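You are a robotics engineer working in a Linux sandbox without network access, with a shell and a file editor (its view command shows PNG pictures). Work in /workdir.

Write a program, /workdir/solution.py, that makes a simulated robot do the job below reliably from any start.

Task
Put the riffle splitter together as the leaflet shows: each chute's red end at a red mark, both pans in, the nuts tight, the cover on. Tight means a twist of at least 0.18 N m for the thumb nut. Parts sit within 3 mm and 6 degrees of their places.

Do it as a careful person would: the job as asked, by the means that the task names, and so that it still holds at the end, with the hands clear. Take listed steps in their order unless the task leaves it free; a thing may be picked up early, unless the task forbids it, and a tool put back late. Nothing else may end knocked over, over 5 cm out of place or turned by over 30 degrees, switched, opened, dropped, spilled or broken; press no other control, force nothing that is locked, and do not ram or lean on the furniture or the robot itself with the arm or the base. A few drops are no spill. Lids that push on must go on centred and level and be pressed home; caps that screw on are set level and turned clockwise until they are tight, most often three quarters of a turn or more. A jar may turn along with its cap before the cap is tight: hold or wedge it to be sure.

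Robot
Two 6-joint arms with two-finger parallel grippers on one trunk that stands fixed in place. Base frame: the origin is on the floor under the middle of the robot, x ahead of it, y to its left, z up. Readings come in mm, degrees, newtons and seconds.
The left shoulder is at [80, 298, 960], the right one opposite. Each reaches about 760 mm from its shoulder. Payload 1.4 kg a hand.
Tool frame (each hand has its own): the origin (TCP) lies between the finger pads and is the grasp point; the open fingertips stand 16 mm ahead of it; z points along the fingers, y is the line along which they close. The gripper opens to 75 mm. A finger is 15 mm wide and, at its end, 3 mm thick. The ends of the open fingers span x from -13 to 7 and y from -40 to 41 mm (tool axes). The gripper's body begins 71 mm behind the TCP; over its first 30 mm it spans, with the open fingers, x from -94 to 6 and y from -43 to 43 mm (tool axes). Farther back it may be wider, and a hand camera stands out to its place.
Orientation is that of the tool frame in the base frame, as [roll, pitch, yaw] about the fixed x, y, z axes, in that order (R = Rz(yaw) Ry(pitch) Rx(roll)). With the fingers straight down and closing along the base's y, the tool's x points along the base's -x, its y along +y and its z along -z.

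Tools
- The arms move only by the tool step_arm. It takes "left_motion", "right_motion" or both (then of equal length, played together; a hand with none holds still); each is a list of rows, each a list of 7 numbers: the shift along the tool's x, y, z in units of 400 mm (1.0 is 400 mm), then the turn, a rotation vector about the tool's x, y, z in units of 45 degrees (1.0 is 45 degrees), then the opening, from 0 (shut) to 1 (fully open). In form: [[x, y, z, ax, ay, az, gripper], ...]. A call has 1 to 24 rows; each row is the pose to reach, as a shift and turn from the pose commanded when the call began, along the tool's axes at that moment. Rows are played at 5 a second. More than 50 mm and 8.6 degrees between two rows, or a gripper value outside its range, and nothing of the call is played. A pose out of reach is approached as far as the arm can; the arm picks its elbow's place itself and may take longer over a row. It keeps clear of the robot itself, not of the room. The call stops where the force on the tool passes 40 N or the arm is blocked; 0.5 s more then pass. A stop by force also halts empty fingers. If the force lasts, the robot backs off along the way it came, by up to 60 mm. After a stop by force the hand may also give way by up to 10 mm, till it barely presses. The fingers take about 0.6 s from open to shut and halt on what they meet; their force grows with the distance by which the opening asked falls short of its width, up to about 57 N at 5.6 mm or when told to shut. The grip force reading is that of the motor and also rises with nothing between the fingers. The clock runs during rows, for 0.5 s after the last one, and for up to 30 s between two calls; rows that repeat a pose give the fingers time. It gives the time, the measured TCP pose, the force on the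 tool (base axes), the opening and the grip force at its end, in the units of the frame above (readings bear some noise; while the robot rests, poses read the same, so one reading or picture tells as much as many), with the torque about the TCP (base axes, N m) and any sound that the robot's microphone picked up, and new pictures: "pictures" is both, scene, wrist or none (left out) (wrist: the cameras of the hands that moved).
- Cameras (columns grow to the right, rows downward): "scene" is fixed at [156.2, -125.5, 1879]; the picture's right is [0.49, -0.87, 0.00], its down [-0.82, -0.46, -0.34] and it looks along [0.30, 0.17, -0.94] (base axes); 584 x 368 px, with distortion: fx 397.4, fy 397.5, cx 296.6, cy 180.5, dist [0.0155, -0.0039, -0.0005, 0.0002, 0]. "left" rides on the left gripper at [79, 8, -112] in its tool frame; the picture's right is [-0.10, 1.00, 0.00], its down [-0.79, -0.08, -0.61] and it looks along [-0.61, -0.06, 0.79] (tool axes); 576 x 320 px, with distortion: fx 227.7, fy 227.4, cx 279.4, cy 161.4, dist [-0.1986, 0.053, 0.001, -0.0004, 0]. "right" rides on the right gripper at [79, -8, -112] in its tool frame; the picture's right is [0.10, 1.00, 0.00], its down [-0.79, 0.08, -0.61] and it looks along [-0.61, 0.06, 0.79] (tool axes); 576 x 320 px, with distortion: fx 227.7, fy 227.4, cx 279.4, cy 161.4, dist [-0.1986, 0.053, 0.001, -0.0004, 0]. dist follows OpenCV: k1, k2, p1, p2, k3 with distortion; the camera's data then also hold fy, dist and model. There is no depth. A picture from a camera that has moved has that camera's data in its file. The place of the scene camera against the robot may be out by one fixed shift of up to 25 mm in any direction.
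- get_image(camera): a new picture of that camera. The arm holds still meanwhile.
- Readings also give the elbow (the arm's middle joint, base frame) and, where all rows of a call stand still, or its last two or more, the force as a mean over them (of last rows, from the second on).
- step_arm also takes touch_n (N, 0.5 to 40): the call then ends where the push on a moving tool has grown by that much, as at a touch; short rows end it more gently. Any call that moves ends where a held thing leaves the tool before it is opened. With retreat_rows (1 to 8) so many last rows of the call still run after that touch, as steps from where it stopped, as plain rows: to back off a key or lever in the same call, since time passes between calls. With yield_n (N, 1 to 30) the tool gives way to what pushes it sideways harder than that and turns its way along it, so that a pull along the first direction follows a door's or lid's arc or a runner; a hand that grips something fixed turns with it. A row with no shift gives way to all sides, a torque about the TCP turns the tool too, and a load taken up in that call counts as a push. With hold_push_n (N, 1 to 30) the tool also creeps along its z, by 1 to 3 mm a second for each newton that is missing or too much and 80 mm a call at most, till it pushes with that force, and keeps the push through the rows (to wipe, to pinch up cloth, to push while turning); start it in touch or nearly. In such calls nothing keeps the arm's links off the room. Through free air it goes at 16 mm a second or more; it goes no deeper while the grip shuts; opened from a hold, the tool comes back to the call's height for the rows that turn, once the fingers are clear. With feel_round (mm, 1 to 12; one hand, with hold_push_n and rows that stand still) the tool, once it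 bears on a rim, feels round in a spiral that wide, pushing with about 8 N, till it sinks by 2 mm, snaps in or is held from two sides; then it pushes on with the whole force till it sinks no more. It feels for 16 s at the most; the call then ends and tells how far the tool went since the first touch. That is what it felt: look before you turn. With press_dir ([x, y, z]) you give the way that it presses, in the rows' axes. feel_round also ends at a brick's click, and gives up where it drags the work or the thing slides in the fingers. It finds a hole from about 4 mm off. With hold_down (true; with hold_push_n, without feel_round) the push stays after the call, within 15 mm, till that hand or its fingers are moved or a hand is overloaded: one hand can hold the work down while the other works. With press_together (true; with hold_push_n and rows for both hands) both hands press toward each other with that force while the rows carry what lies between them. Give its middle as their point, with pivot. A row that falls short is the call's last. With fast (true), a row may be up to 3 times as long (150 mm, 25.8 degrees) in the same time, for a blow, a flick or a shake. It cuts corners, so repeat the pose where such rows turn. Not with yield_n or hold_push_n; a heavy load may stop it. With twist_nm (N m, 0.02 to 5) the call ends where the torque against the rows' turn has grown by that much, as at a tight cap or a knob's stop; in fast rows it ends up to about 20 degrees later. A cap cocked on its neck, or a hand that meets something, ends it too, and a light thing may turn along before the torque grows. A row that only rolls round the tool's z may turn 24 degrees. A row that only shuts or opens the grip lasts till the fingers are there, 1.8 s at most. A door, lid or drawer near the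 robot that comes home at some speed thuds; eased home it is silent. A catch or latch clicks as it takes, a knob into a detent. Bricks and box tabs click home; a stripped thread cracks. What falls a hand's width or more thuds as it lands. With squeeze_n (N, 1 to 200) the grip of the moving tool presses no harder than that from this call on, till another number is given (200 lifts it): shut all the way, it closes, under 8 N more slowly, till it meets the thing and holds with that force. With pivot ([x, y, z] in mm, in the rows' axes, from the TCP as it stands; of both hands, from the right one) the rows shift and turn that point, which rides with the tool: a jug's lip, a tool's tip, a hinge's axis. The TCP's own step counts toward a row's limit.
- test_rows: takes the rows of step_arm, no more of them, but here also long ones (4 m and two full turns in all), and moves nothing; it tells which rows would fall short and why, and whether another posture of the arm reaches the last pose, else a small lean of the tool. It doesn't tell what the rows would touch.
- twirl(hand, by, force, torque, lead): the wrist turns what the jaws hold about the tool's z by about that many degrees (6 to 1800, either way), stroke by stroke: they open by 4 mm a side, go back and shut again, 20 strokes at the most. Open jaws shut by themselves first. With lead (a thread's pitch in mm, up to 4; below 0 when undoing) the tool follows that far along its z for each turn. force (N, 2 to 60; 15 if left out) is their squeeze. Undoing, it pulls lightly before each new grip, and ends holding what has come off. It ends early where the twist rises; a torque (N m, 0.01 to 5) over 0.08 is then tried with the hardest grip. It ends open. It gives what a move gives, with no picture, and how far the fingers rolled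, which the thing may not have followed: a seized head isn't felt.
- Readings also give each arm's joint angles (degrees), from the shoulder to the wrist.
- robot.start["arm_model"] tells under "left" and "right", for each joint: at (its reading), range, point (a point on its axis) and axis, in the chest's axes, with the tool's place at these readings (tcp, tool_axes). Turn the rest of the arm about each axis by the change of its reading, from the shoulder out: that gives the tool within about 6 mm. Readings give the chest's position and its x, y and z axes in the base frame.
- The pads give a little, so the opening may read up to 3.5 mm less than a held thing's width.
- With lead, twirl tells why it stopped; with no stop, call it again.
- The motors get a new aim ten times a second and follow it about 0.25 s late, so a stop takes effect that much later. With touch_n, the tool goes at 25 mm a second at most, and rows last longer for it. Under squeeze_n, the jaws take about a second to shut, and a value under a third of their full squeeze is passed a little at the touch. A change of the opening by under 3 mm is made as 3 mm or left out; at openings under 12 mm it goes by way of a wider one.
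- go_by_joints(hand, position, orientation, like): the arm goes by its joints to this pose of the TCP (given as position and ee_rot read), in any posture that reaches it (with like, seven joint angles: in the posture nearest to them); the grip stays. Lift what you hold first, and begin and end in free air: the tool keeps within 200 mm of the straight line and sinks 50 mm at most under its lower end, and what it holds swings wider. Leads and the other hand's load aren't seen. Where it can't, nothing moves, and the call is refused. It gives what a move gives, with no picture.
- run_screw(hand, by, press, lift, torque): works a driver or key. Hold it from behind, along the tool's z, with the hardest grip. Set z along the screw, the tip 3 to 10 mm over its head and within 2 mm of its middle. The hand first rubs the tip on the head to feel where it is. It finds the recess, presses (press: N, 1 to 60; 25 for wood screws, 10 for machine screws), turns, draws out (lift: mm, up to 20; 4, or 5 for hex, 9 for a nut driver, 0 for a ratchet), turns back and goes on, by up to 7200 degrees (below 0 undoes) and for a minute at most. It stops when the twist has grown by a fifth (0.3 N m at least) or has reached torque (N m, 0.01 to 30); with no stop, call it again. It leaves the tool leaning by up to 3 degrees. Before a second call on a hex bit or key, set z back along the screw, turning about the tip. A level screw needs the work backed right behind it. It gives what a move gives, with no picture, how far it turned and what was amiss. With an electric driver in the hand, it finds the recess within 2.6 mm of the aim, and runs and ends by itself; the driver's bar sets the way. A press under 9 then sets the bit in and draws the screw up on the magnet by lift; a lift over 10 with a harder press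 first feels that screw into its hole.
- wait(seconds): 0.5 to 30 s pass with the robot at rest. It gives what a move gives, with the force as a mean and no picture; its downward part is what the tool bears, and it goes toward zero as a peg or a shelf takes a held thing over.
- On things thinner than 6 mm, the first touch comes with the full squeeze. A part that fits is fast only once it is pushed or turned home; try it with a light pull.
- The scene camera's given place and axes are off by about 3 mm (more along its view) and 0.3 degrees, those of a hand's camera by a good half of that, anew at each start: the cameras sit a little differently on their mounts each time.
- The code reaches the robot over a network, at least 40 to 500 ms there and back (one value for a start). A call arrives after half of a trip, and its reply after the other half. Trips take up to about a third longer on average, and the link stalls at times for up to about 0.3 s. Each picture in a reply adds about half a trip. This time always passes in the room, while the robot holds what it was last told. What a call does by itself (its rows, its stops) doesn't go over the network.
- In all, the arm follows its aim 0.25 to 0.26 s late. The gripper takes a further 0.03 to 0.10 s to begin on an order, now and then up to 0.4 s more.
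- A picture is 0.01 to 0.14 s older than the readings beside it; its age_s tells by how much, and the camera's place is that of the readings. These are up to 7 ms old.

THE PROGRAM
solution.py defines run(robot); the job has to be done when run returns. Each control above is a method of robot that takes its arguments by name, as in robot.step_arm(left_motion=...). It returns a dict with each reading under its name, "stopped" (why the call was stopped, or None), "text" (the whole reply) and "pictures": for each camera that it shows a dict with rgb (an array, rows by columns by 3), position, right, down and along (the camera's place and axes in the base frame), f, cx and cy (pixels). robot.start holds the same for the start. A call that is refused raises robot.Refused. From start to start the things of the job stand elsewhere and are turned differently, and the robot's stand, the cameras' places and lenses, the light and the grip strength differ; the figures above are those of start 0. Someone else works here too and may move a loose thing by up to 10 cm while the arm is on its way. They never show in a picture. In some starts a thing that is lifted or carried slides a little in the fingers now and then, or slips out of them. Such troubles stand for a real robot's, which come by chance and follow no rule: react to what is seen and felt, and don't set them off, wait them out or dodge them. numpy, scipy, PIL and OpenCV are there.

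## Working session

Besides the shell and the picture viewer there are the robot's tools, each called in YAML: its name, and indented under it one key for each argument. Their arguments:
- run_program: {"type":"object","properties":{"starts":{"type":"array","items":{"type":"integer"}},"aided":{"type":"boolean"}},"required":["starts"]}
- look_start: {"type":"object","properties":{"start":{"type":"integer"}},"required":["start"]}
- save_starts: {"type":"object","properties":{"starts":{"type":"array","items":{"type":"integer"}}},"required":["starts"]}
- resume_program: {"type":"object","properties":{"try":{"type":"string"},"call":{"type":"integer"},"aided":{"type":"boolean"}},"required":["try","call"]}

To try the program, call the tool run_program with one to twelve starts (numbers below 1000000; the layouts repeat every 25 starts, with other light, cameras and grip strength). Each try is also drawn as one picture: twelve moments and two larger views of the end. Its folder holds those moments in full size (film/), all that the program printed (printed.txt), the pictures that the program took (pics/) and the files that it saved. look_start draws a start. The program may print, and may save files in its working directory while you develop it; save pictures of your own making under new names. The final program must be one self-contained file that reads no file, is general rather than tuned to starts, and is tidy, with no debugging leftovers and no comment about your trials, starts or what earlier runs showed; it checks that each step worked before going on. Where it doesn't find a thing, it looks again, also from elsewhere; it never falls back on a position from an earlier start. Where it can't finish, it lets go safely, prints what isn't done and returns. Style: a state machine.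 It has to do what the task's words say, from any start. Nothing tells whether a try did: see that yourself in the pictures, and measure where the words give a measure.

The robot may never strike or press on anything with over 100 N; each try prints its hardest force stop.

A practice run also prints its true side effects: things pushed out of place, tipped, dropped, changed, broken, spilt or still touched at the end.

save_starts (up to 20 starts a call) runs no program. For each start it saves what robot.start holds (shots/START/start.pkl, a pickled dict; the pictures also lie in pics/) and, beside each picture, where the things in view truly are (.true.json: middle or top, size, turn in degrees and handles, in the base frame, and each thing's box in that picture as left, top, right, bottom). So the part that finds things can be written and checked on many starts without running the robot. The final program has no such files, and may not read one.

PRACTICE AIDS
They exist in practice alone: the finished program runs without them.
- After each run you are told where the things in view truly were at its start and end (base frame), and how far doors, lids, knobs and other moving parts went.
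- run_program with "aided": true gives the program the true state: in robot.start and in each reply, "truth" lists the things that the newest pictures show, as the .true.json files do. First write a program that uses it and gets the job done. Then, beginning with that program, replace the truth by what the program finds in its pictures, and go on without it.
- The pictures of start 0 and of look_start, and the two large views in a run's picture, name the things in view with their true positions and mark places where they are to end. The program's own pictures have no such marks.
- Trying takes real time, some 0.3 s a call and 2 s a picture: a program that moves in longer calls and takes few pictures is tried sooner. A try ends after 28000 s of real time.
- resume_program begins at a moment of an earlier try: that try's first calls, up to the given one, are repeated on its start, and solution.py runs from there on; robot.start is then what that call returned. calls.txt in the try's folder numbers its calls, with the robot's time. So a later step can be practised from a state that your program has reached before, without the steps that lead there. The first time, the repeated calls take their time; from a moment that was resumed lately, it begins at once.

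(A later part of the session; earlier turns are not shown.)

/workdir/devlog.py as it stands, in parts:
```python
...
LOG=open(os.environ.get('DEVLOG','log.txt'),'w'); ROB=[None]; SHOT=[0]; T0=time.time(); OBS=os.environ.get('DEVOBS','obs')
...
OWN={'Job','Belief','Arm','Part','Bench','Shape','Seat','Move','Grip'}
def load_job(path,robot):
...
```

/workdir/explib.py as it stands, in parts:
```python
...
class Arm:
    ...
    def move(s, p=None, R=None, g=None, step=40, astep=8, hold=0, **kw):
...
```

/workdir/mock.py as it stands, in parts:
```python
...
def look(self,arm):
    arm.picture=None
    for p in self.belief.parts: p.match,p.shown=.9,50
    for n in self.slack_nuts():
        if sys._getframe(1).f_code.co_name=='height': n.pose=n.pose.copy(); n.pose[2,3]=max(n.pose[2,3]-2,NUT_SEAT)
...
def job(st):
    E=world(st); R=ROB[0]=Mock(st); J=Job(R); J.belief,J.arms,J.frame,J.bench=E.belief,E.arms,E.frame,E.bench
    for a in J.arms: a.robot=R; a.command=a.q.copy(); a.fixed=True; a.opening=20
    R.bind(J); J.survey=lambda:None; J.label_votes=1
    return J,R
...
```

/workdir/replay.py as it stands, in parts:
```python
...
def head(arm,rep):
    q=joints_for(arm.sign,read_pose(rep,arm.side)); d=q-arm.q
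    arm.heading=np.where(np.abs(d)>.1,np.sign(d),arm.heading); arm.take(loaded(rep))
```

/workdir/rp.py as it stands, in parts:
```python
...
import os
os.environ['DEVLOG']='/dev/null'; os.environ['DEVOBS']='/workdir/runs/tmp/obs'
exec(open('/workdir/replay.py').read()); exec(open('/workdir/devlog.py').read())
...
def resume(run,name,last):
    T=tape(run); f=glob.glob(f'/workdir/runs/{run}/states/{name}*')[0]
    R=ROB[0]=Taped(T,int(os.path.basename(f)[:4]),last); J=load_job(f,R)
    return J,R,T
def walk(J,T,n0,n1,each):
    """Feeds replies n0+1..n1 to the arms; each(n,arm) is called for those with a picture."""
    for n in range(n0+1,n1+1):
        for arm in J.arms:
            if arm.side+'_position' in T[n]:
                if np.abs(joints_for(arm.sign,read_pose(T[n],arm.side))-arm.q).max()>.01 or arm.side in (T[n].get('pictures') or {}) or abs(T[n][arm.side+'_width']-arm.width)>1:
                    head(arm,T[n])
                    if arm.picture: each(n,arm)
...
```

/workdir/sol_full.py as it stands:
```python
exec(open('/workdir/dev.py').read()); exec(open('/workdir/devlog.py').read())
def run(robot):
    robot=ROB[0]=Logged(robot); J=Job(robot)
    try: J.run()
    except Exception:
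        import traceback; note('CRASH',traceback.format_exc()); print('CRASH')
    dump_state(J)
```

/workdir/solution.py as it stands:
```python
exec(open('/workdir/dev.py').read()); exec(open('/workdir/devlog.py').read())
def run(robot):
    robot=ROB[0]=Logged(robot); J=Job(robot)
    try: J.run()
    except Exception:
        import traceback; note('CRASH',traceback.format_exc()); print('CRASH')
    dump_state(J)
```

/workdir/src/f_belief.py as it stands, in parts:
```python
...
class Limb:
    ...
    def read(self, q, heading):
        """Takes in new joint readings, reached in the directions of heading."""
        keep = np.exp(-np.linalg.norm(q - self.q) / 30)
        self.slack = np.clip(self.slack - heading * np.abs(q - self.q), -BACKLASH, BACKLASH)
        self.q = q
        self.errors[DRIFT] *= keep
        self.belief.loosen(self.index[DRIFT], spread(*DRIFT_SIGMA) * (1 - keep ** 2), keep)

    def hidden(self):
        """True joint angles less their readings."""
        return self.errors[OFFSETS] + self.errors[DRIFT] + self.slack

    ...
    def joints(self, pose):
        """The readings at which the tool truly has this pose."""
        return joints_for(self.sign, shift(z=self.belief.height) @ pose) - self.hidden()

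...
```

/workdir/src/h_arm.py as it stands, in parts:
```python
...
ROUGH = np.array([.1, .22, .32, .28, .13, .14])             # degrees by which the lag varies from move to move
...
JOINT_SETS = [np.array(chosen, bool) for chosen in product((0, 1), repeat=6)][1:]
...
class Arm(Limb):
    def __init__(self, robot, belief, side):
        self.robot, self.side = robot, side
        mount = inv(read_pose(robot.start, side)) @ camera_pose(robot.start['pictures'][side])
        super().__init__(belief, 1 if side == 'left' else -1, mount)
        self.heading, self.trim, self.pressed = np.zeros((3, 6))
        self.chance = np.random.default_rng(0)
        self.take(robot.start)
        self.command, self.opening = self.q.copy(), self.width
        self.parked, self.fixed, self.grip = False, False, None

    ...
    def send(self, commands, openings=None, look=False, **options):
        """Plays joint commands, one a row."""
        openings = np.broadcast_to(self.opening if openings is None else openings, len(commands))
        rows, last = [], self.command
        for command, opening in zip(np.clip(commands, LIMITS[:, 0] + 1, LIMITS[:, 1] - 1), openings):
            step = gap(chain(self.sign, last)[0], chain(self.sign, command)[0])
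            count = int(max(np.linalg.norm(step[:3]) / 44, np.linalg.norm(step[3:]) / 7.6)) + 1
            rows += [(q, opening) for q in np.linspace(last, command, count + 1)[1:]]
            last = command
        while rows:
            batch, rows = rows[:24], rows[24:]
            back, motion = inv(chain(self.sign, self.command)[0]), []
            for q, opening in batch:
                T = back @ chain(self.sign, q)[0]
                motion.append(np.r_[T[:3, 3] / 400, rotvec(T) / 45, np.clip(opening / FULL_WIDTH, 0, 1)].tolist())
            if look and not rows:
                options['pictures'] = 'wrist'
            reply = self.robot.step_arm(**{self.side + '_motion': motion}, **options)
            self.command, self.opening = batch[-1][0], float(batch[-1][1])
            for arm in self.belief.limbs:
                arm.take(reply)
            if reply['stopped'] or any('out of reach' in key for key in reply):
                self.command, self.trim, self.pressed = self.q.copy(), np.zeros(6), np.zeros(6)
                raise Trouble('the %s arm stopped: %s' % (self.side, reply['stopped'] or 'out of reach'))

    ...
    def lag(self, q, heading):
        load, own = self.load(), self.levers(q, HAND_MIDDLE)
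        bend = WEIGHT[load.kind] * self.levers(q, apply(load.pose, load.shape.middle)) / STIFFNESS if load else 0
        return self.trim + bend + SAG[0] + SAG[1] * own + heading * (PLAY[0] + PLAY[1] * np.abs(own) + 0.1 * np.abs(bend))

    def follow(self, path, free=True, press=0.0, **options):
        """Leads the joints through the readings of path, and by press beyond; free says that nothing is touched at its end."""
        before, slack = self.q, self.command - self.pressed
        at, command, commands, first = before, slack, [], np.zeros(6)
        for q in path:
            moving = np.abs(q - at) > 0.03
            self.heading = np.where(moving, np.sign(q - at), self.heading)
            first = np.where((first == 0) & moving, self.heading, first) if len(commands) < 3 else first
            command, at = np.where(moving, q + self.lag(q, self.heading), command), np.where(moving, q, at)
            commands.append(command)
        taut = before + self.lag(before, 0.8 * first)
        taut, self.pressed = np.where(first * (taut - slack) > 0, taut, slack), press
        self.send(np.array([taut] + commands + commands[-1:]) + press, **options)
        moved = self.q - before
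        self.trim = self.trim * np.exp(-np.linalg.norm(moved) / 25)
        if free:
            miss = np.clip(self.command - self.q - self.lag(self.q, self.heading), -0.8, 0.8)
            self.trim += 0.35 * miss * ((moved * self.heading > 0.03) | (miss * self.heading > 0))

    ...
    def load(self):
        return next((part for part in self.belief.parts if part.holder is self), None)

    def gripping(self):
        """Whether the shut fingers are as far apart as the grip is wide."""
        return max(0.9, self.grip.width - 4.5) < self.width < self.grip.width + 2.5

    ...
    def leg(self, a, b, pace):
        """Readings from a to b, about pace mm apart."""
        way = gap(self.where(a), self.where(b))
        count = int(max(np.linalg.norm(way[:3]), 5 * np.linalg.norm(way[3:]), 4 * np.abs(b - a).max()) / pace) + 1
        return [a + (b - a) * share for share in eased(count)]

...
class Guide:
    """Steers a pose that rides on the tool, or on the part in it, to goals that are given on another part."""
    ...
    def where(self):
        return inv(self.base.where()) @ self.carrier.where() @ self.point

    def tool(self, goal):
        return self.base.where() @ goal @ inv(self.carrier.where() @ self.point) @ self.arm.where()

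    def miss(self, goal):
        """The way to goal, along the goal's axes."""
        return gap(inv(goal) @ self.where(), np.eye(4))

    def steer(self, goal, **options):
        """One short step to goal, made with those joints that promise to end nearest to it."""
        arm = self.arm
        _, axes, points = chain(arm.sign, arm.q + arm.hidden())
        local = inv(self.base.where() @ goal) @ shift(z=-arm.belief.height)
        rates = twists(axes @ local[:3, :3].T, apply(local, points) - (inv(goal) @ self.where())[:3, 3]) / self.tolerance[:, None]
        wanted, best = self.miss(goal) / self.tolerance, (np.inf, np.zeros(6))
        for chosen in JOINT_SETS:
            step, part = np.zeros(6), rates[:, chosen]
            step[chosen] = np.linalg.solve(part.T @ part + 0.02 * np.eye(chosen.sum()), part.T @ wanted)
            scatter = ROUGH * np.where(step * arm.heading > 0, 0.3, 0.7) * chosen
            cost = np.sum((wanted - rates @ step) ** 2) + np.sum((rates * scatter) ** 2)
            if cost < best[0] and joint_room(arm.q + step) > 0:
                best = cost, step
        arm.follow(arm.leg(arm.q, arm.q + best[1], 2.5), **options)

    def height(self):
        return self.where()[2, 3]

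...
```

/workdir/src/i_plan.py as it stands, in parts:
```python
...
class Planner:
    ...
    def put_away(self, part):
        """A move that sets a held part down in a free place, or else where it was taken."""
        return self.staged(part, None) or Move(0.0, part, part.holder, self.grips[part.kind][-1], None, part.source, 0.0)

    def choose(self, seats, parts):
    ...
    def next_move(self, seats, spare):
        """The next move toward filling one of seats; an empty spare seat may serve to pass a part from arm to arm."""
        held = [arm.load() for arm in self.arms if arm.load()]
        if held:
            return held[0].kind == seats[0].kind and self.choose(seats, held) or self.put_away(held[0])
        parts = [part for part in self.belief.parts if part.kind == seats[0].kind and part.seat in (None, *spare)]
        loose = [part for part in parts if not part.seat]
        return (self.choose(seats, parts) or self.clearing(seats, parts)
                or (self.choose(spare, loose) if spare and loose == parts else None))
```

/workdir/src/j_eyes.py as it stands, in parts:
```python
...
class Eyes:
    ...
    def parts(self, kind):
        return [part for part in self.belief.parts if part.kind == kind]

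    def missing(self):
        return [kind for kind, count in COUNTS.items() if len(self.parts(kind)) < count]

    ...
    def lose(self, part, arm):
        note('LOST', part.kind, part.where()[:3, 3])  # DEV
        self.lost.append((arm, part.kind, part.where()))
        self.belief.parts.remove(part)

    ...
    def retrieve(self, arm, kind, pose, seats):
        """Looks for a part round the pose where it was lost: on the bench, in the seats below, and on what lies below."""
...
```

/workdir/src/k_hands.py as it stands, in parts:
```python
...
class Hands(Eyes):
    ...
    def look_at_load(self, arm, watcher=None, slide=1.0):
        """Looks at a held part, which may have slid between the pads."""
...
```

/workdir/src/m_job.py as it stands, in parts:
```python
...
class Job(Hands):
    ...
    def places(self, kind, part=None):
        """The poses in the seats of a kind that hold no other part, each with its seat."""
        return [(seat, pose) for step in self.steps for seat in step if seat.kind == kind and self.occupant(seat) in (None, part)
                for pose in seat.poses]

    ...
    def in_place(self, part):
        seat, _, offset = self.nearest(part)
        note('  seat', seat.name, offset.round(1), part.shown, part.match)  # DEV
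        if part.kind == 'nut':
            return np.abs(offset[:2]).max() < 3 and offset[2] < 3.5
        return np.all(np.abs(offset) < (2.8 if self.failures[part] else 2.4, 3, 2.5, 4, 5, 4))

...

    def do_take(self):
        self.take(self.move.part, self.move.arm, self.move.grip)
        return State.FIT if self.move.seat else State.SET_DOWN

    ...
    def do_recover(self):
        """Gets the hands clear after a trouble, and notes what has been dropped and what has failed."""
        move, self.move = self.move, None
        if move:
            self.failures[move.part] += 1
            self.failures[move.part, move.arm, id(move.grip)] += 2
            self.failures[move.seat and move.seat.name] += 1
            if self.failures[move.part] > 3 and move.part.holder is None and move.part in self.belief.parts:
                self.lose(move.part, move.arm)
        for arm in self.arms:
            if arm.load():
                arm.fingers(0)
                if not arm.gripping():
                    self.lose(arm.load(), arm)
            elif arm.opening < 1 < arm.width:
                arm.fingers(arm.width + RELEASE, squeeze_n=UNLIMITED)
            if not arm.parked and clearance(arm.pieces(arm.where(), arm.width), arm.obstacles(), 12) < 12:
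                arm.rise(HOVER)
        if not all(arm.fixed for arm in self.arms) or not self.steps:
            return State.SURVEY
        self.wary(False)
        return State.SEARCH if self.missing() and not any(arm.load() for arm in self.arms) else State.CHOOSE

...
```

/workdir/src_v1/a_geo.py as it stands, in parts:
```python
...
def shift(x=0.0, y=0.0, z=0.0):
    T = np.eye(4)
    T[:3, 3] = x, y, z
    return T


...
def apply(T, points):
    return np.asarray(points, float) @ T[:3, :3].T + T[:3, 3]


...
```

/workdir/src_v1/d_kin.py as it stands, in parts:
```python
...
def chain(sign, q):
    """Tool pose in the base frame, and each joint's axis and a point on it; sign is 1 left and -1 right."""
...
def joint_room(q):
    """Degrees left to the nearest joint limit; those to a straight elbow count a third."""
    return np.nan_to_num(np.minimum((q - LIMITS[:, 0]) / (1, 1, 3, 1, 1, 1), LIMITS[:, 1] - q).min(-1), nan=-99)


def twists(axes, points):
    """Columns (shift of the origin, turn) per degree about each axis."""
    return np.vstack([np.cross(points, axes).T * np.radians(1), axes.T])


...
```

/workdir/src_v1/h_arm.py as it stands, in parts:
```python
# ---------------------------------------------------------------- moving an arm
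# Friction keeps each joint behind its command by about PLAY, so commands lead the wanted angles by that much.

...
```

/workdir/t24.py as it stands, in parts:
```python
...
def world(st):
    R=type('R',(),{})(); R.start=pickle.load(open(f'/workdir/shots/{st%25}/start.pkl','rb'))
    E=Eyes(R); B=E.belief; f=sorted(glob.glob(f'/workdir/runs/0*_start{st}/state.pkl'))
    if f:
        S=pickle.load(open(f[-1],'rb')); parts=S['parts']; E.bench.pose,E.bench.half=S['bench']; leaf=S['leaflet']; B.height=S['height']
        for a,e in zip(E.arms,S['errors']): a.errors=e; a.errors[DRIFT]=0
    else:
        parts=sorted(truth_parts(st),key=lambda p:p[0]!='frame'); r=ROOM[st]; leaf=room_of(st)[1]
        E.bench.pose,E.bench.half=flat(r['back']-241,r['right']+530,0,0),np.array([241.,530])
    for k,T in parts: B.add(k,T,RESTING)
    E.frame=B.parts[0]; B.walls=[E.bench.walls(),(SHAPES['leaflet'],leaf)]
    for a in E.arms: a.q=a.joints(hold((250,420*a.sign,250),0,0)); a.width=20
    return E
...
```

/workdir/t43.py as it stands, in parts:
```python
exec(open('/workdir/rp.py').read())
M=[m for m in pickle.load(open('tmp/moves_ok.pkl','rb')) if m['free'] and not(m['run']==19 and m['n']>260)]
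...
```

```bash
cd /workdir; python - <<'EOF'
def sub(path, old, new, count=1):
    s=open(path).read(); assert old in s, (path, old[:60]); open(path,'w').write(s.replace(old,new,count))
sub('t24.py',"f=sorted(glob.glob(f'/workdir/runs/0*_start{st}/state.pkl'))","f=[x for x in sorted(glob.glob(f'/workdir/runs/0*_start{st}/state.pkl')) if int(x.split('/')[3][:3])<16]")
sub('src/m_job.py',"""            self.failures[move.part, move.arm, id(move.grip)] += 2
""","""            self.failures[move.part, move.arm, id(move.arm.grip if move.arm.load() else move.grip)] += 2
""")
sub('src/i_plan.py',"""            return held[0].kind == seats[0].kind and self.choose(seats, held) or self.put_away(held[0])
""","""            part, arm = held[0], held[0].holder
            hopeful = part.kind == seats[0].kind and self.failures[part, arm, id(arm.grip)] % 4 == 2
            return hopeful and self.choose(seats, held) or self.put_away(part)
""")
EOF
grep -n "def takes" -A10 src/i_plan.py | head -12; ls runs/*/state.pkl | awk -F/ '{print $2}' | tr '\n' ' '
```

```text
93:    def takes(self, part):
94-        """Ways (cost, arm, index of the grip) in which the joints could take a part, cheapest first."""
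95-        grips = GRIPS[part.kind]
96-        if part.holder in self.arms:
97-            return [(0.0, part.holder, len(grips))]
98-        costs = [(cost + self.failures[part, arm, id(grip)] + 0.3 * self.failures[part], arm, i) for arm in self.arms
99-                 for i, (grip, cost) in enumerate(zip(grips, self.reach_costs(arm, part.where()[None], grips)[0])) if cost < np.inf]
100-        return sorted(costs, key=lambda way: way[0])
101-
102-    def take_cost(self, arm, part, grip):
103-        return 0.0 if part.holder is arm else self.room_cost(arm, part, part.where(), grip)
014_start0 014_start22 015_start0 015_start22 015_start4 015_start7 016_start0 016_start1 016_start10 016_start2 016_start22 016_start3 016_start4 016_start5 016_start6 016_start7 016_start8 016_start9 017_start11 017_start12 017_start14 017_start15 017_start16 017_start17 017_start18 017_start19 017_start20 017_start21 017_start23 017_start24 018_start0 018_start12 018_start19 018_start3 018_start6 
```

```bash
cd /workdir; python - <<'EOF'
def sub(path, old, new, count=1):
    s=open(path).read(); assert old in s, (path, old[:60]); open(path,'w').write(s.replace(old,new,count))
sub('src/i_plan.py',"""            part, arm = held[0], held[0].holder
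            hopeful = part.kind == seats[0].kind and self.failures[part, arm, id(arm.grip)] % 4 == 2
            return hopeful and self.choose(seats, held) or self.put_away(part)
""","""            hopeful = held[0].kind == seats[0].kind and self.failures['since the take'] < 3
            return hopeful and self.choose(seats, held) or self.put_away(held[0])
""")
sub('src/m_job.py',"""    def do_take(self):
""","""    def do_take(self):
        self.failures['since the take'] = 0
""")
sub('src/m_job.py',"""            self.failures[move.part] += 1
            self.failures[move.part, move.arm, id(move.arm.grip if move.arm.load() else move.grip)] += 2
            self.failures[move.seat and move.seat.name] += 1
""","""            self.failures.update([move.part, move.seat and move.seat.name, 'since the take'])
            self.failures[move.part, move.arm, id(move.arm.grip if move.arm.load() else move.grip)] += 2
""")
EOF
(RUB=1 timeout 560 python mock.py 3 2>&1 | tail -8 | cut -c1-600) & (K=pan timeout 560 python t24.py $(seq 0 24) 2>&1 | cut -c1-100 | paste - - ); wait; grep -E "corner|far |rest|on stud|cover" tmp/mock.log | cut -c1-140 | tail -24
```

```text
Not done: the right nut is not in place; the cover is not in place. Last trouble: no way to fill the seat of the right nut.
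3 408 calls 1185 s 34 ['no way to fill the seat of the right nut', 'no way to fill the seat of the right nut', 'no way to fill the seat of the right nut', 'no way to fill the seat of the right nut']
0 1s pL:3.9p pL:1.0	1 9s cL>:0.7 pL:3.2p pL:0.8
2 2s pL:3.7p pL:0.9	3 3s pL:7.1p pL:0.8
4 24s pL:0.9 pR:9.3p cL>:1.2 pL:2.1	5 1s pL:4.5p pL:0.7
6 5s pL:5.8p pL:0.9	7 3s pL:5.8p pL:1.3
8 1s pL:4.8p pL:0.9	9 2s pL:4.8p pL:0.6
10 7s pL:5.4p pL:3.5	11 2s pL:4.5p pL:0.8
12 2s pL:3.4p pL:0.8	13 1s pL:4.7p pL:0.9
14 8s cL>:2.4 pL:4.2p pL:0.6	15 4s pL:4.3p pL:0.6
16 1s pL:4.2p pL:2.0	17 3s pL:4.3p pL:0.9
18 2s pL:3.3p pL:0.6	19 2s pL:2.4p pL:0.8
20 2s pL:3.8p pL:0.8	21 1s pL:3.6p pL:0.6
22 1s pL:4.3p pL:1.8	23 3s pL>:7.2 pR:3.5p pL:0.8
24 11s pL:0.9 pR:8.2p pL:1.0	
[20 64s 6r] MOVE pan [572. 243.   0.] left to far pan cost 7.1 lean 30 along 78.0
[34 93s 7r]   rest [-1.3  0.5 -1.8 -0.5 -4.5 -0. ]
[36 96s 7r]   seat far pan [ 1.3 77.   7.2  4.7  0.  -0. ] 50 0.9
[36 96s 7r]   seat far pan [ 1.3 77.   7.2  4.7  0.  -0. ] 50 0.9
[46 122s 9r]   seat far pan [-0. -2.  0.  0.  0.  0.] 50 0.9
[46 122s 9r]   seat far pan [-0. -2.  0.  0.  0.  0.] 50 0.9
[59 156s 11r]   rest [ 0.1  0.1 -0.1 -0.2 -1.2  0.1]
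[241 679s 21r]   seat far pan [-0. -2.  0.  0.  0.  0.] 50 0.9
[255 723s 22r]   on stud [-0.6  0.5  8.1  0.   0.1  0. ]
[255 723s 22r]   far ear [-0.6 -0.4 -6.  -0.5  0.1  0. ]
[259 738s 22r]   far in [ 2.8 -3.  -4.6 -1.4  0.1 -0.2] 117.19
[275 785s 23r]   on stud [-1.2 -0.5  3.2 -0.3  0.6 -0.6]
[281 804s 23r]   on stud [-0.9 -0.7  3.7 -0.2  0.5 -0.7]
[287 823s 23r]   on stud [-1.1 -0.9  4.  -0.   0.6 -0.4]
[293 842s 23r]   on stud [-1.5 -1.3  3.5 -0.4  0.6 -0.7]
[299 860s 24r]   on stud [-0.7 -1.3  2.5 -0.2  0.6 -0.6]
[305 879s 24r]   on stud [ 0.5 -1.7  4.5  0.2  0.9 -1.2]
```

```bash
cd /workdir; python - <<'EOF'
def sub(path, old, new, count=1):
    s=open(path).read(); assert old in s, (path, old[:60]); open(path,'w').write(s.replace(old,new,count))
p='src/h_arm.py'
sub(p,"        self.heading, self.trim, self.pressed = np.zeros((3, 6))\n        self.chance = np.random.default_rng(0)\n",
"        self.heading, self.trim, self.chance = np.zeros(6), np.zeros(6), np.random.default_rng(0)\n")
sub(p,"self.parked, self.fixed, self.grip = False, False, None","self.parked, self.fixed, self.strained, self.grip = False, False, False, None")
sub(p,"self.command, self.trim, self.pressed = self.q.copy(), np.zeros(6), np.zeros(6)","self.command, self.trim = self.q.copy(), np.zeros(6)")
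sub(p,"        before, slack = self.q, self.command - self.pressed\n","        before, slack = self.q, self.q + self.lag(self.q, 0.8 * self.heading) if self.strained else self.command\n")
sub(p,"taut, self.pressed = np.where(first * (taut - slack) > 0, taut, slack), press","taut, self.strained = np.where(first * (taut - slack) > 0, taut, slack), not free")
EOF
(RUB=1 timeout 560 python mock.py 3 2>&1 | tail -8 | cut -c1-600); grep -E "corner|far |rest|on stud|cover" tmp/mock.log | cut -c1-140 | tail -14; grep -c . tmp/mock.log
```

```text
Not done: the right nut is not in place; the cover is not in place. Last trouble: no way to fill the seat of the right nut.
3 373 calls 1083 s 34 ['no way to fill the seat of the right nut', 'no way to fill the seat of the right nut', 'no way to fill the seat of the right nut', 'no way to fill the seat of the right nut']
[20 64s 6r] MOVE pan [572. 243.   0.] left to far pan cost 7.1 lean 30 along 78.0
[34 93s 8r]   rest [-1.   0.3 -1.4 -0.6 -4.6 -0.1]
[36 96s 8r]   seat far pan [ 1.  77.3  7.2  4.7  0.  -0. ] 50 0.9
[36 96s 8r]   seat far pan [ 1.  77.3  7.2  4.7  0.  -0. ] 50 0.9
[46 122s 9r]   seat far pan [-0. -2.  0.  0.  0.  0.] 50 0.9
[46 122s 9r]   seat far pan [-0. -2.  0.  0.  0.  0.] 50 0.9
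[59 156s 12r]   rest [ 0.1  0.1 -0.1 -0.2 -1.2  0.1]
[236 672s 22r]   seat far pan [-0. -2.  0.  0.  0.  0.] 50 0.9
[250 715s 23r]   on stud [-0.6  1.5 10.3 -0.   0.   0.1]
[250 715s 23r]   far ear [-1.   0.6 -3.9 -0.5  0.   0.1]
[254 731s 23r]   far in [ 0.1  1.5  0.1 -0.2  0.6  0. ] 117.85
[271 779s 24r]   on stud [-1.1 -0.1 10.7  0.3  0.2 -0.6]
263
```

```bash
cd /workdir; cat > t44.py <<'EOF'
exec(open('/workdir/mock.py').read().split("if __name__")[0])
J,R=job(3); print([(p.kind,p.pose[:2,3].round()) for p in J.belief.parts if p.kind in('nut','frame')])
st=Guide.steer
def steer(s,goal,**k):
    st(s,goal,**k)
    if s.carrier.__class__ is Part and R.n<36: print(R.n,s.miss(goal).round(1),s.arm.q.round(),joint_room(s.arm.q).round(1),s.arm.joints(s.tool(goal)).round())
    if R.n>36: sys.exit()
Guide.steer=steer; J.run()
EOF
python t44.py; (timeout 560 python mock.py 12 2>&1 | tail -8 | cut -c1-600); grep -E "corner|far |rest|on stud|cover" tmp/mock.log | cut -c1-140 | tail -8
```

```text
[('frame', array([503., -72.])), ('nut', array([ 624., -267.]))]
27 [ 1.3 -0.4  0.4 -0.5 -2.2  0.2] [ 27.  67.  37.  52. 106.  14.] 3.2 [ 27.  63.  46.  45. 106.  14.]
28 [ 0.6 -0.3  1.6 -0.7 -3.1  0.1] [ 27.  70.  35.  52. 106.  14.] 2.7 [ 27.  63.  49.  42. 106.  14.]
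29 [ 0.9  2.  -0.7 -0.8 -4.5  0.1] [ 25.  70.  35.  52. 102.  15.] 2.7 [ 25.  62.  54.  38. 103.  14.]
30 [-0.1 -0.4 -1.  -0.8 -4.5 -0.1] [ 25.  70.  35.  52. 102.  15.] 2.7 [ 25.  62.  54.  37. 103.  14.]
31 [-0.1 -0.5 -1.1 -0.7 -4.6 -0.1] [ 25.  70.  35.  52. 102.  15.] 2.7 [ 25.  62.  54.  37. 103.  14.]
32 [ 0.  -0.1 -1.3 -0.6 -4.6 -0.1] [ 25.  70.  35.  52. 102.  15.] 2.7 [ 25.  62.  54.  37. 103.  14.]
33 [ 0.  -0.1 -1.3 -0.6 -4.6 -0.1] [ 25.  70.  35.  52. 102.  15.] 2.7 [ 25.  62.  54.  37. 103.  14.]
34 [-1.   0.3 -1.4 -0.6 -4.6 -0.1] [ 25.  71.  34.  52. 102.  15.] 2.5 [ 25.  62.  54.  37. 103.  14.]
Not done: the right nut is not in place; the cover is not in place. Last trouble: no way to fill the seat of the right nut.
12 359 calls 976 s 28 ['no way to fill the seat of the right nut', 'no way to fill the seat of the right nut', 'no way to fill the seat of the right nut', 'no way to fill the seat of the right nut']
[43 121s 6r]   seat far pan [ 0. -2.  0.  0.  0.  0.] 50 0.9
[43 121s 6r]   seat far pan [ 0. -2.  0.  0.  0.  0.] 50 0.9
[55 154s 7r]   rest [-0.2  0.5 -1.  -0.1 -0.7 -0.1]
[226 573s 17r]   seat far pan [ 0. -2.  0.  0.  0.  0.] 50 0.9
[238 607s 18r]   on stud [-0.1 -1.8 10.5  0.2 -1.   0. ]
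[238 607s 18r]   far ear [-0.2 -2.8 -2.6 -0.3 -1.   0. ]
[241 618s 18r]   far in [-2.3  0.2 -0.9 -0.1 -0.1  0.2] 119.58
[258 658s 19r]   on stud [-0.2 -0.3 10.6 -0.3 -1.5  3.5]
```

```bash
cd /workdir; python - <<'EOF'
def sub(path, old, new, count=1):
    s=open(path).read(); assert old in s, (path, old[:60]); open(path,'w').write(s.replace(old,new,count))
def cut(path,a,b,new):
    s=open(path).read(); i=s.index(a); j=s.index(b,i) if b else len(s); open(path,'w').write(s[:i]+new+s[j:])
sub('t24.py','[:3])<16]','[:3])<18]')
cut('src/h_arm.py','    def steer(','    def height(','''    def outlook(self, goal, q):
        """The miss that is left at the readings q, and how it shrinks with each joint, both in tolerances."""
        arm, local = self.arm, inv(self.base.where() @ goal)
        pose = local @ arm.where(q) @ inv(arm.where()) @ self.carrier.where() @ self.point
        _, axes, points = chain(arm.sign, q + arm.hidden())
        rates = twists(axes @ local[:3, :3].T, apply(local, points - arm.belief.height * EZ) - pose[:3, 3])
        return gap(pose, np.eye(4)) / self.tolerance, rates / self.tolerance[:, None]

    def steer(self, goal, **options):
        """One short step to goal, made with those joints that promise to end nearest to it."""
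        def solve(miss, rates, chosen):
            rates = rates * chosen
            return np.linalg.solve(rates.T @ rates + 0.005 * np.eye(6), rates.T @ miss)

        def cost(miss, step):
            return miss @ miss + np.sum((rates * ROUGH * np.where(step * arm.heading > 0, 0.3, 0.7) * (step != 0)) ** 2)

        arm, options_left = self.arm, []
        wanted, rates = self.outlook(goal, arm.q)
        steps = sorted((solve(wanted, rates, chosen) for chosen in JOINT_SETS), key=lambda step: cost(wanted - rates @ step, step))
        steps = [step + solve(*self.outlook(goal, arm.q + step), step != 0) for step in steps[:6]] + steps
        steps = list(islice((step for step in steps if joint_room(arm.q + step) > 0), 6)) or [np.zeros(6)]
        best = min(steps, key=lambda step: cost(self.outlook(goal, arm.q + step)[0], step))
        arm.follow(arm.leg(arm.q, arm.q + best, 2.5), **options)

''')
sub('src/h_arm.py',"arm, options_left = self.arm, []","arm = self.arm")
EOF
python t44.py; (timeout 560 python mock.py 12 2>&1 | tail -8 | cut -c1-600); grep -E "corner|far |rest|on stud|cover" tmp/mock.log | cut -c1-140 | tail -8
```

```text
[('frame', array([515., -70.])), ('nut', array([ 645., -334.])), ('nut', array([ 637., -264.]))]
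8 [-1.   0.5 -0.3  0.4  0.7  0.1] [ 54.  54.  66.  27. 110.  41.] 13.1 [ 54.  55.  65.  29. 110.  41.]
9 [-0.2 -0.  -0.7 -0.1  0.2  0.1] [ 54.  56.  66.  26. 110.  41.] 13.1 [ 54.  57.  66.  26. 110.  41.]
10 [-1.1 -2.   0.5 -0.1  1.4 -0.3] [ 54.  58.  66.  26. 113.  40.] 13.1 [ 54.  58.  64.  28. 112.  40.]
11 [0.2 0.2 0.3 0.  0.1 0.1] [ 55.  64.  55.  35. 115.  39.] 9.5 [ 55.  64.  55.  35. 115.  39.]
12 [-0.   0.1 -0.2 -0.2  0.   0. ] [ 55.  64.  55.  35. 116.  39.] 9.4 [ 55.  64.  55.  34. 115.  39.]
23 [-0.7  1.6  2.  -0.1 -0.5 -0.1] [ 11.  46.  79.  34. 106.  18.] 17.2 [ 11.  45.  79.  33. 107.  18.]
24 [-1.5  1.8  0.4 -0.1 -0.5 -0.2] [ 11.  46.  79.  33. 106.  18.] 17.2 [ 12.  46.  80.  32. 107.  18.]
25 [ 0.4 -0.   0.7 -0.1 -0.6 -0.5] [ 11.  46.  79.  33. 106.  18.] 17.2 [ 12.  46.  80.  32. 107.  18.]
26 [-0.4 -0.2 -0.7 -0.1 -1.  -0.3] [ 11.  48.  79.  32. 106.  18.] 17.2 [ 12.  47.  81.  30. 107.  19.]
27 [ 1.1 -2.5  0.3  0.2 -2.6 -0.5] [ 10.  48.  79.  32. 103.  19.] 17.2 [ 10.  46.  84.  27. 103.  19.]
28 [-0.3  0.3  0.   0.1 -2.6 -0.1] [ 10.  48.  79.  32. 103.  19.] 17.2 [ 10.  46.  84.  27. 103.  19.]
29 [ 0.1  0.2 -0.5  0.  -2.9  0.3] [ 10.  49.  79.  32. 103.  19.] 17.2 [ 10.  46.  84.  27. 103.  19.]
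The splitter is assembled.
12 340 calls 877 s 23 []
[285 736s 21r]   on stud [ 0.6 -0.  11.6  0.8 -1.  -2.2]
[323 827s 22r] MOVE cover [ 538. -510.   -0.] right to cover cost 0.4 lean 28 along 0.0
[335 865s 23r]   corner [-4.3 -4.8  3.5  0.3  0.2  0.1] 148.09
[336 867s 23r]   cover [ 1.2 -1.7  3.6  0.2 -0.4  0. ]
[338 870s 23r]   seat cover [-0. -0.  0.  0.  0.  0.] 50 0.9
[338 870s 23r]   seat cover [-0. -0.  0.  0.  0.  0.] 50 0.9
[339 873s 23r]   seat cover [-0. -0.  0.  0.  0.  0.] 50 0.9
[339 873s 23r]   seat far pan [ 0. -2.  0.  0.  0.  0.] 50 0.9
```

```bash
cd /workdir; cat > t45.py <<'EOF'
exec(open('/workdir/rp.py').read())
class Friction: pass
OWN.add('Friction'); LOG=open('/dev/null','w'); snap=lambda *a:None
def prep(J):
    J.unchecked,J.lost=[],[]
    for a in J.arms: a.trim=np.zeros(6); a.strained=False
    for p in J.belief.parts: p.source=p.where()
def test(run,kind,which,span):
    for f in sorted(glob.glob(f'/workdir/runs/{run}/states/*_FIT.pkl')):
        n=int(os.path.basename(f)[:4]); J=load_job(f,None)
        if J.move.part.kind==kind:
            which-=1
            if which<0: break
    J,R,T=resume(run,os.path.basename(f),n+span); prep(J); part=J.move.part; out=[]
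    def each(n,arm):
        if arm.load() and arm.gripping():
            J.look_at_load(arm,slide=.3 if out else 2); o=gap(SAME,inv(J.frame.where())@part.where())
            out.append('%d:%s z%.1f %d/%.2f'%(n,o[:2].round(1),o[2],part.shown,part.match))
    walk(J,T,n,n+span,each); print(run,kind,' | '.join(out[:9]))
    return J,T
for run,w,sp in (('018_start3',0,16),('018_start3',1,16),('018_start0',0,50),('018_start6',0,50)):
    try: test(run,'nut',w,sp)
    except Exception as e: print(run,repr(e))
for run,w in (('018_start12',0),('018_start12',1),('018_start3',0),('018_start19',0)): J,T=test(run,'pan',w,12)
# exercise the search functions
J,R,T=resume('018_start12','0098_CHOOSE',120); prep(J); LOG=sys.stdout
n=max(k for k in range(99) if (T[k].get('pictures') or {}).get('left')); arm=J.arms[0]; head(arm,T[n]); pic=arm.picture
def look_at(a,*k): a.picture=pic; return J.look(a)
J.look_at=look_at; J.use=lambda a:None
part=[p for p in J.parts('chute') if p.seat][0]; part.pose=shift(z=20)@part.pose; J.lose(part,arm); J.retrieve(*J.lost[0],[p for _,p in J.places('chute')]); print(J.missing(),[J.in_place(p) for p in J.unchecked])
EOF
python t45.py 2>&1 | cut -c1-330 | tail -24
```

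```text
018_start3 nut 397:[ -2.7 128.3] z158.0 14/0.71 | 398:[  1.2 129. ] z138.8 13/0.69 | 401:[  0.2 127.5] z121.3 13/1.00
018_start3 nut 543:[  -2.1 -127.5] z159.2 19/0.79 | 544:[  -4.7 -128.7] z131.6 19/0.84 | 548:[   1.8 -127.4] z129.4 19/0.79 | 549:[   0.3 -127.8] z123.5 19/0.74
018_start0 nut 343:[ -2.8 125.4] z158.7 20/0.90 | 344:[  4.3 125.1] z142.3 20/0.95 | 350:[ -2.6 129.2] z130.6 20/1.00 | 351:[ -2.4 128.8] z130.5 20/0.90 | 352:[  0.8 127.8] z133.9 20/0.90 | 354:[  0.6 129.3] z130.3 20/0.90 | 355:[  0.8 129.1] z130.3 20/0.85 | 356:[  0.9 128.2] z141.4 20/0.85 | 359:[  0.1 129.4] z130.1 21/0.90
018_start6 IndexError('list index out of range')
018_start12 pan 28:[62.4 83.2] z38.9 51/0.47 | 29:[62.8 79.5] z33.8 39/0.46 | 31:[58.6 78.4] z20.4 49/0.53
018_start12 pan 51:[-78.1  10.2] z53.0 149/0.85 | 52:[-63.8   5.7] z41.3 149/0.89 | 57:[-62.   10.1] z21.2 140/0.81 | 58:[-61.7  -0. ] z17.7 135/0.68
018_start3 pan 24:[-79.8  -6.6] z44.1 144/0.86 | 25:[-66.5 -15.1] z38.7 149/0.87 | 27:[-64.8 -12.8] z23.1 142/0.85 | 28:[-62.8  -4.8] z17.4 139/0.73
018_start19 pan 26:[72.7 78.8] z58.0 106/0.75 | 27:[61.2 80.8] z33.8 60/0.52 | 29:[59.2 74.7] z23.7 36/0.28
[98 0s 28r] LOST chute [486.86  27.57  82.  ]
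[98 0s 29r] try chute [591.  68.   0.] 15 0.27 0.51 [1.43 1.16]
[98 0s 29r] try chute [617.  28.   0.] 19 0.11 0.58 [1.22 2.13]
[98 0s 29r] try chute [487.  27.  62.] 26 0.46 0.5 [1.97 2.2 ]
[98 0s 29r] try chute [489.  10.  62.] 28 0.21 0.5 [1.7 0. ]
[98 0s 30r] try chute [487.  28.  82.] 38 0.58 0.5 [1.31 2.16]
[98 0s 30r]   seat chute 1 [-3.5  1.6  4.1  0.7 -2.7 -1.3] 38 0.58
[] [np.False_]
```

```bash
cd /workdir; cp sol_full.py solution.py; cp -r src src_v2; df -h /workdir | tail -1
```

```text
/dev/vda        252G  5.6G   76G   7% /
```

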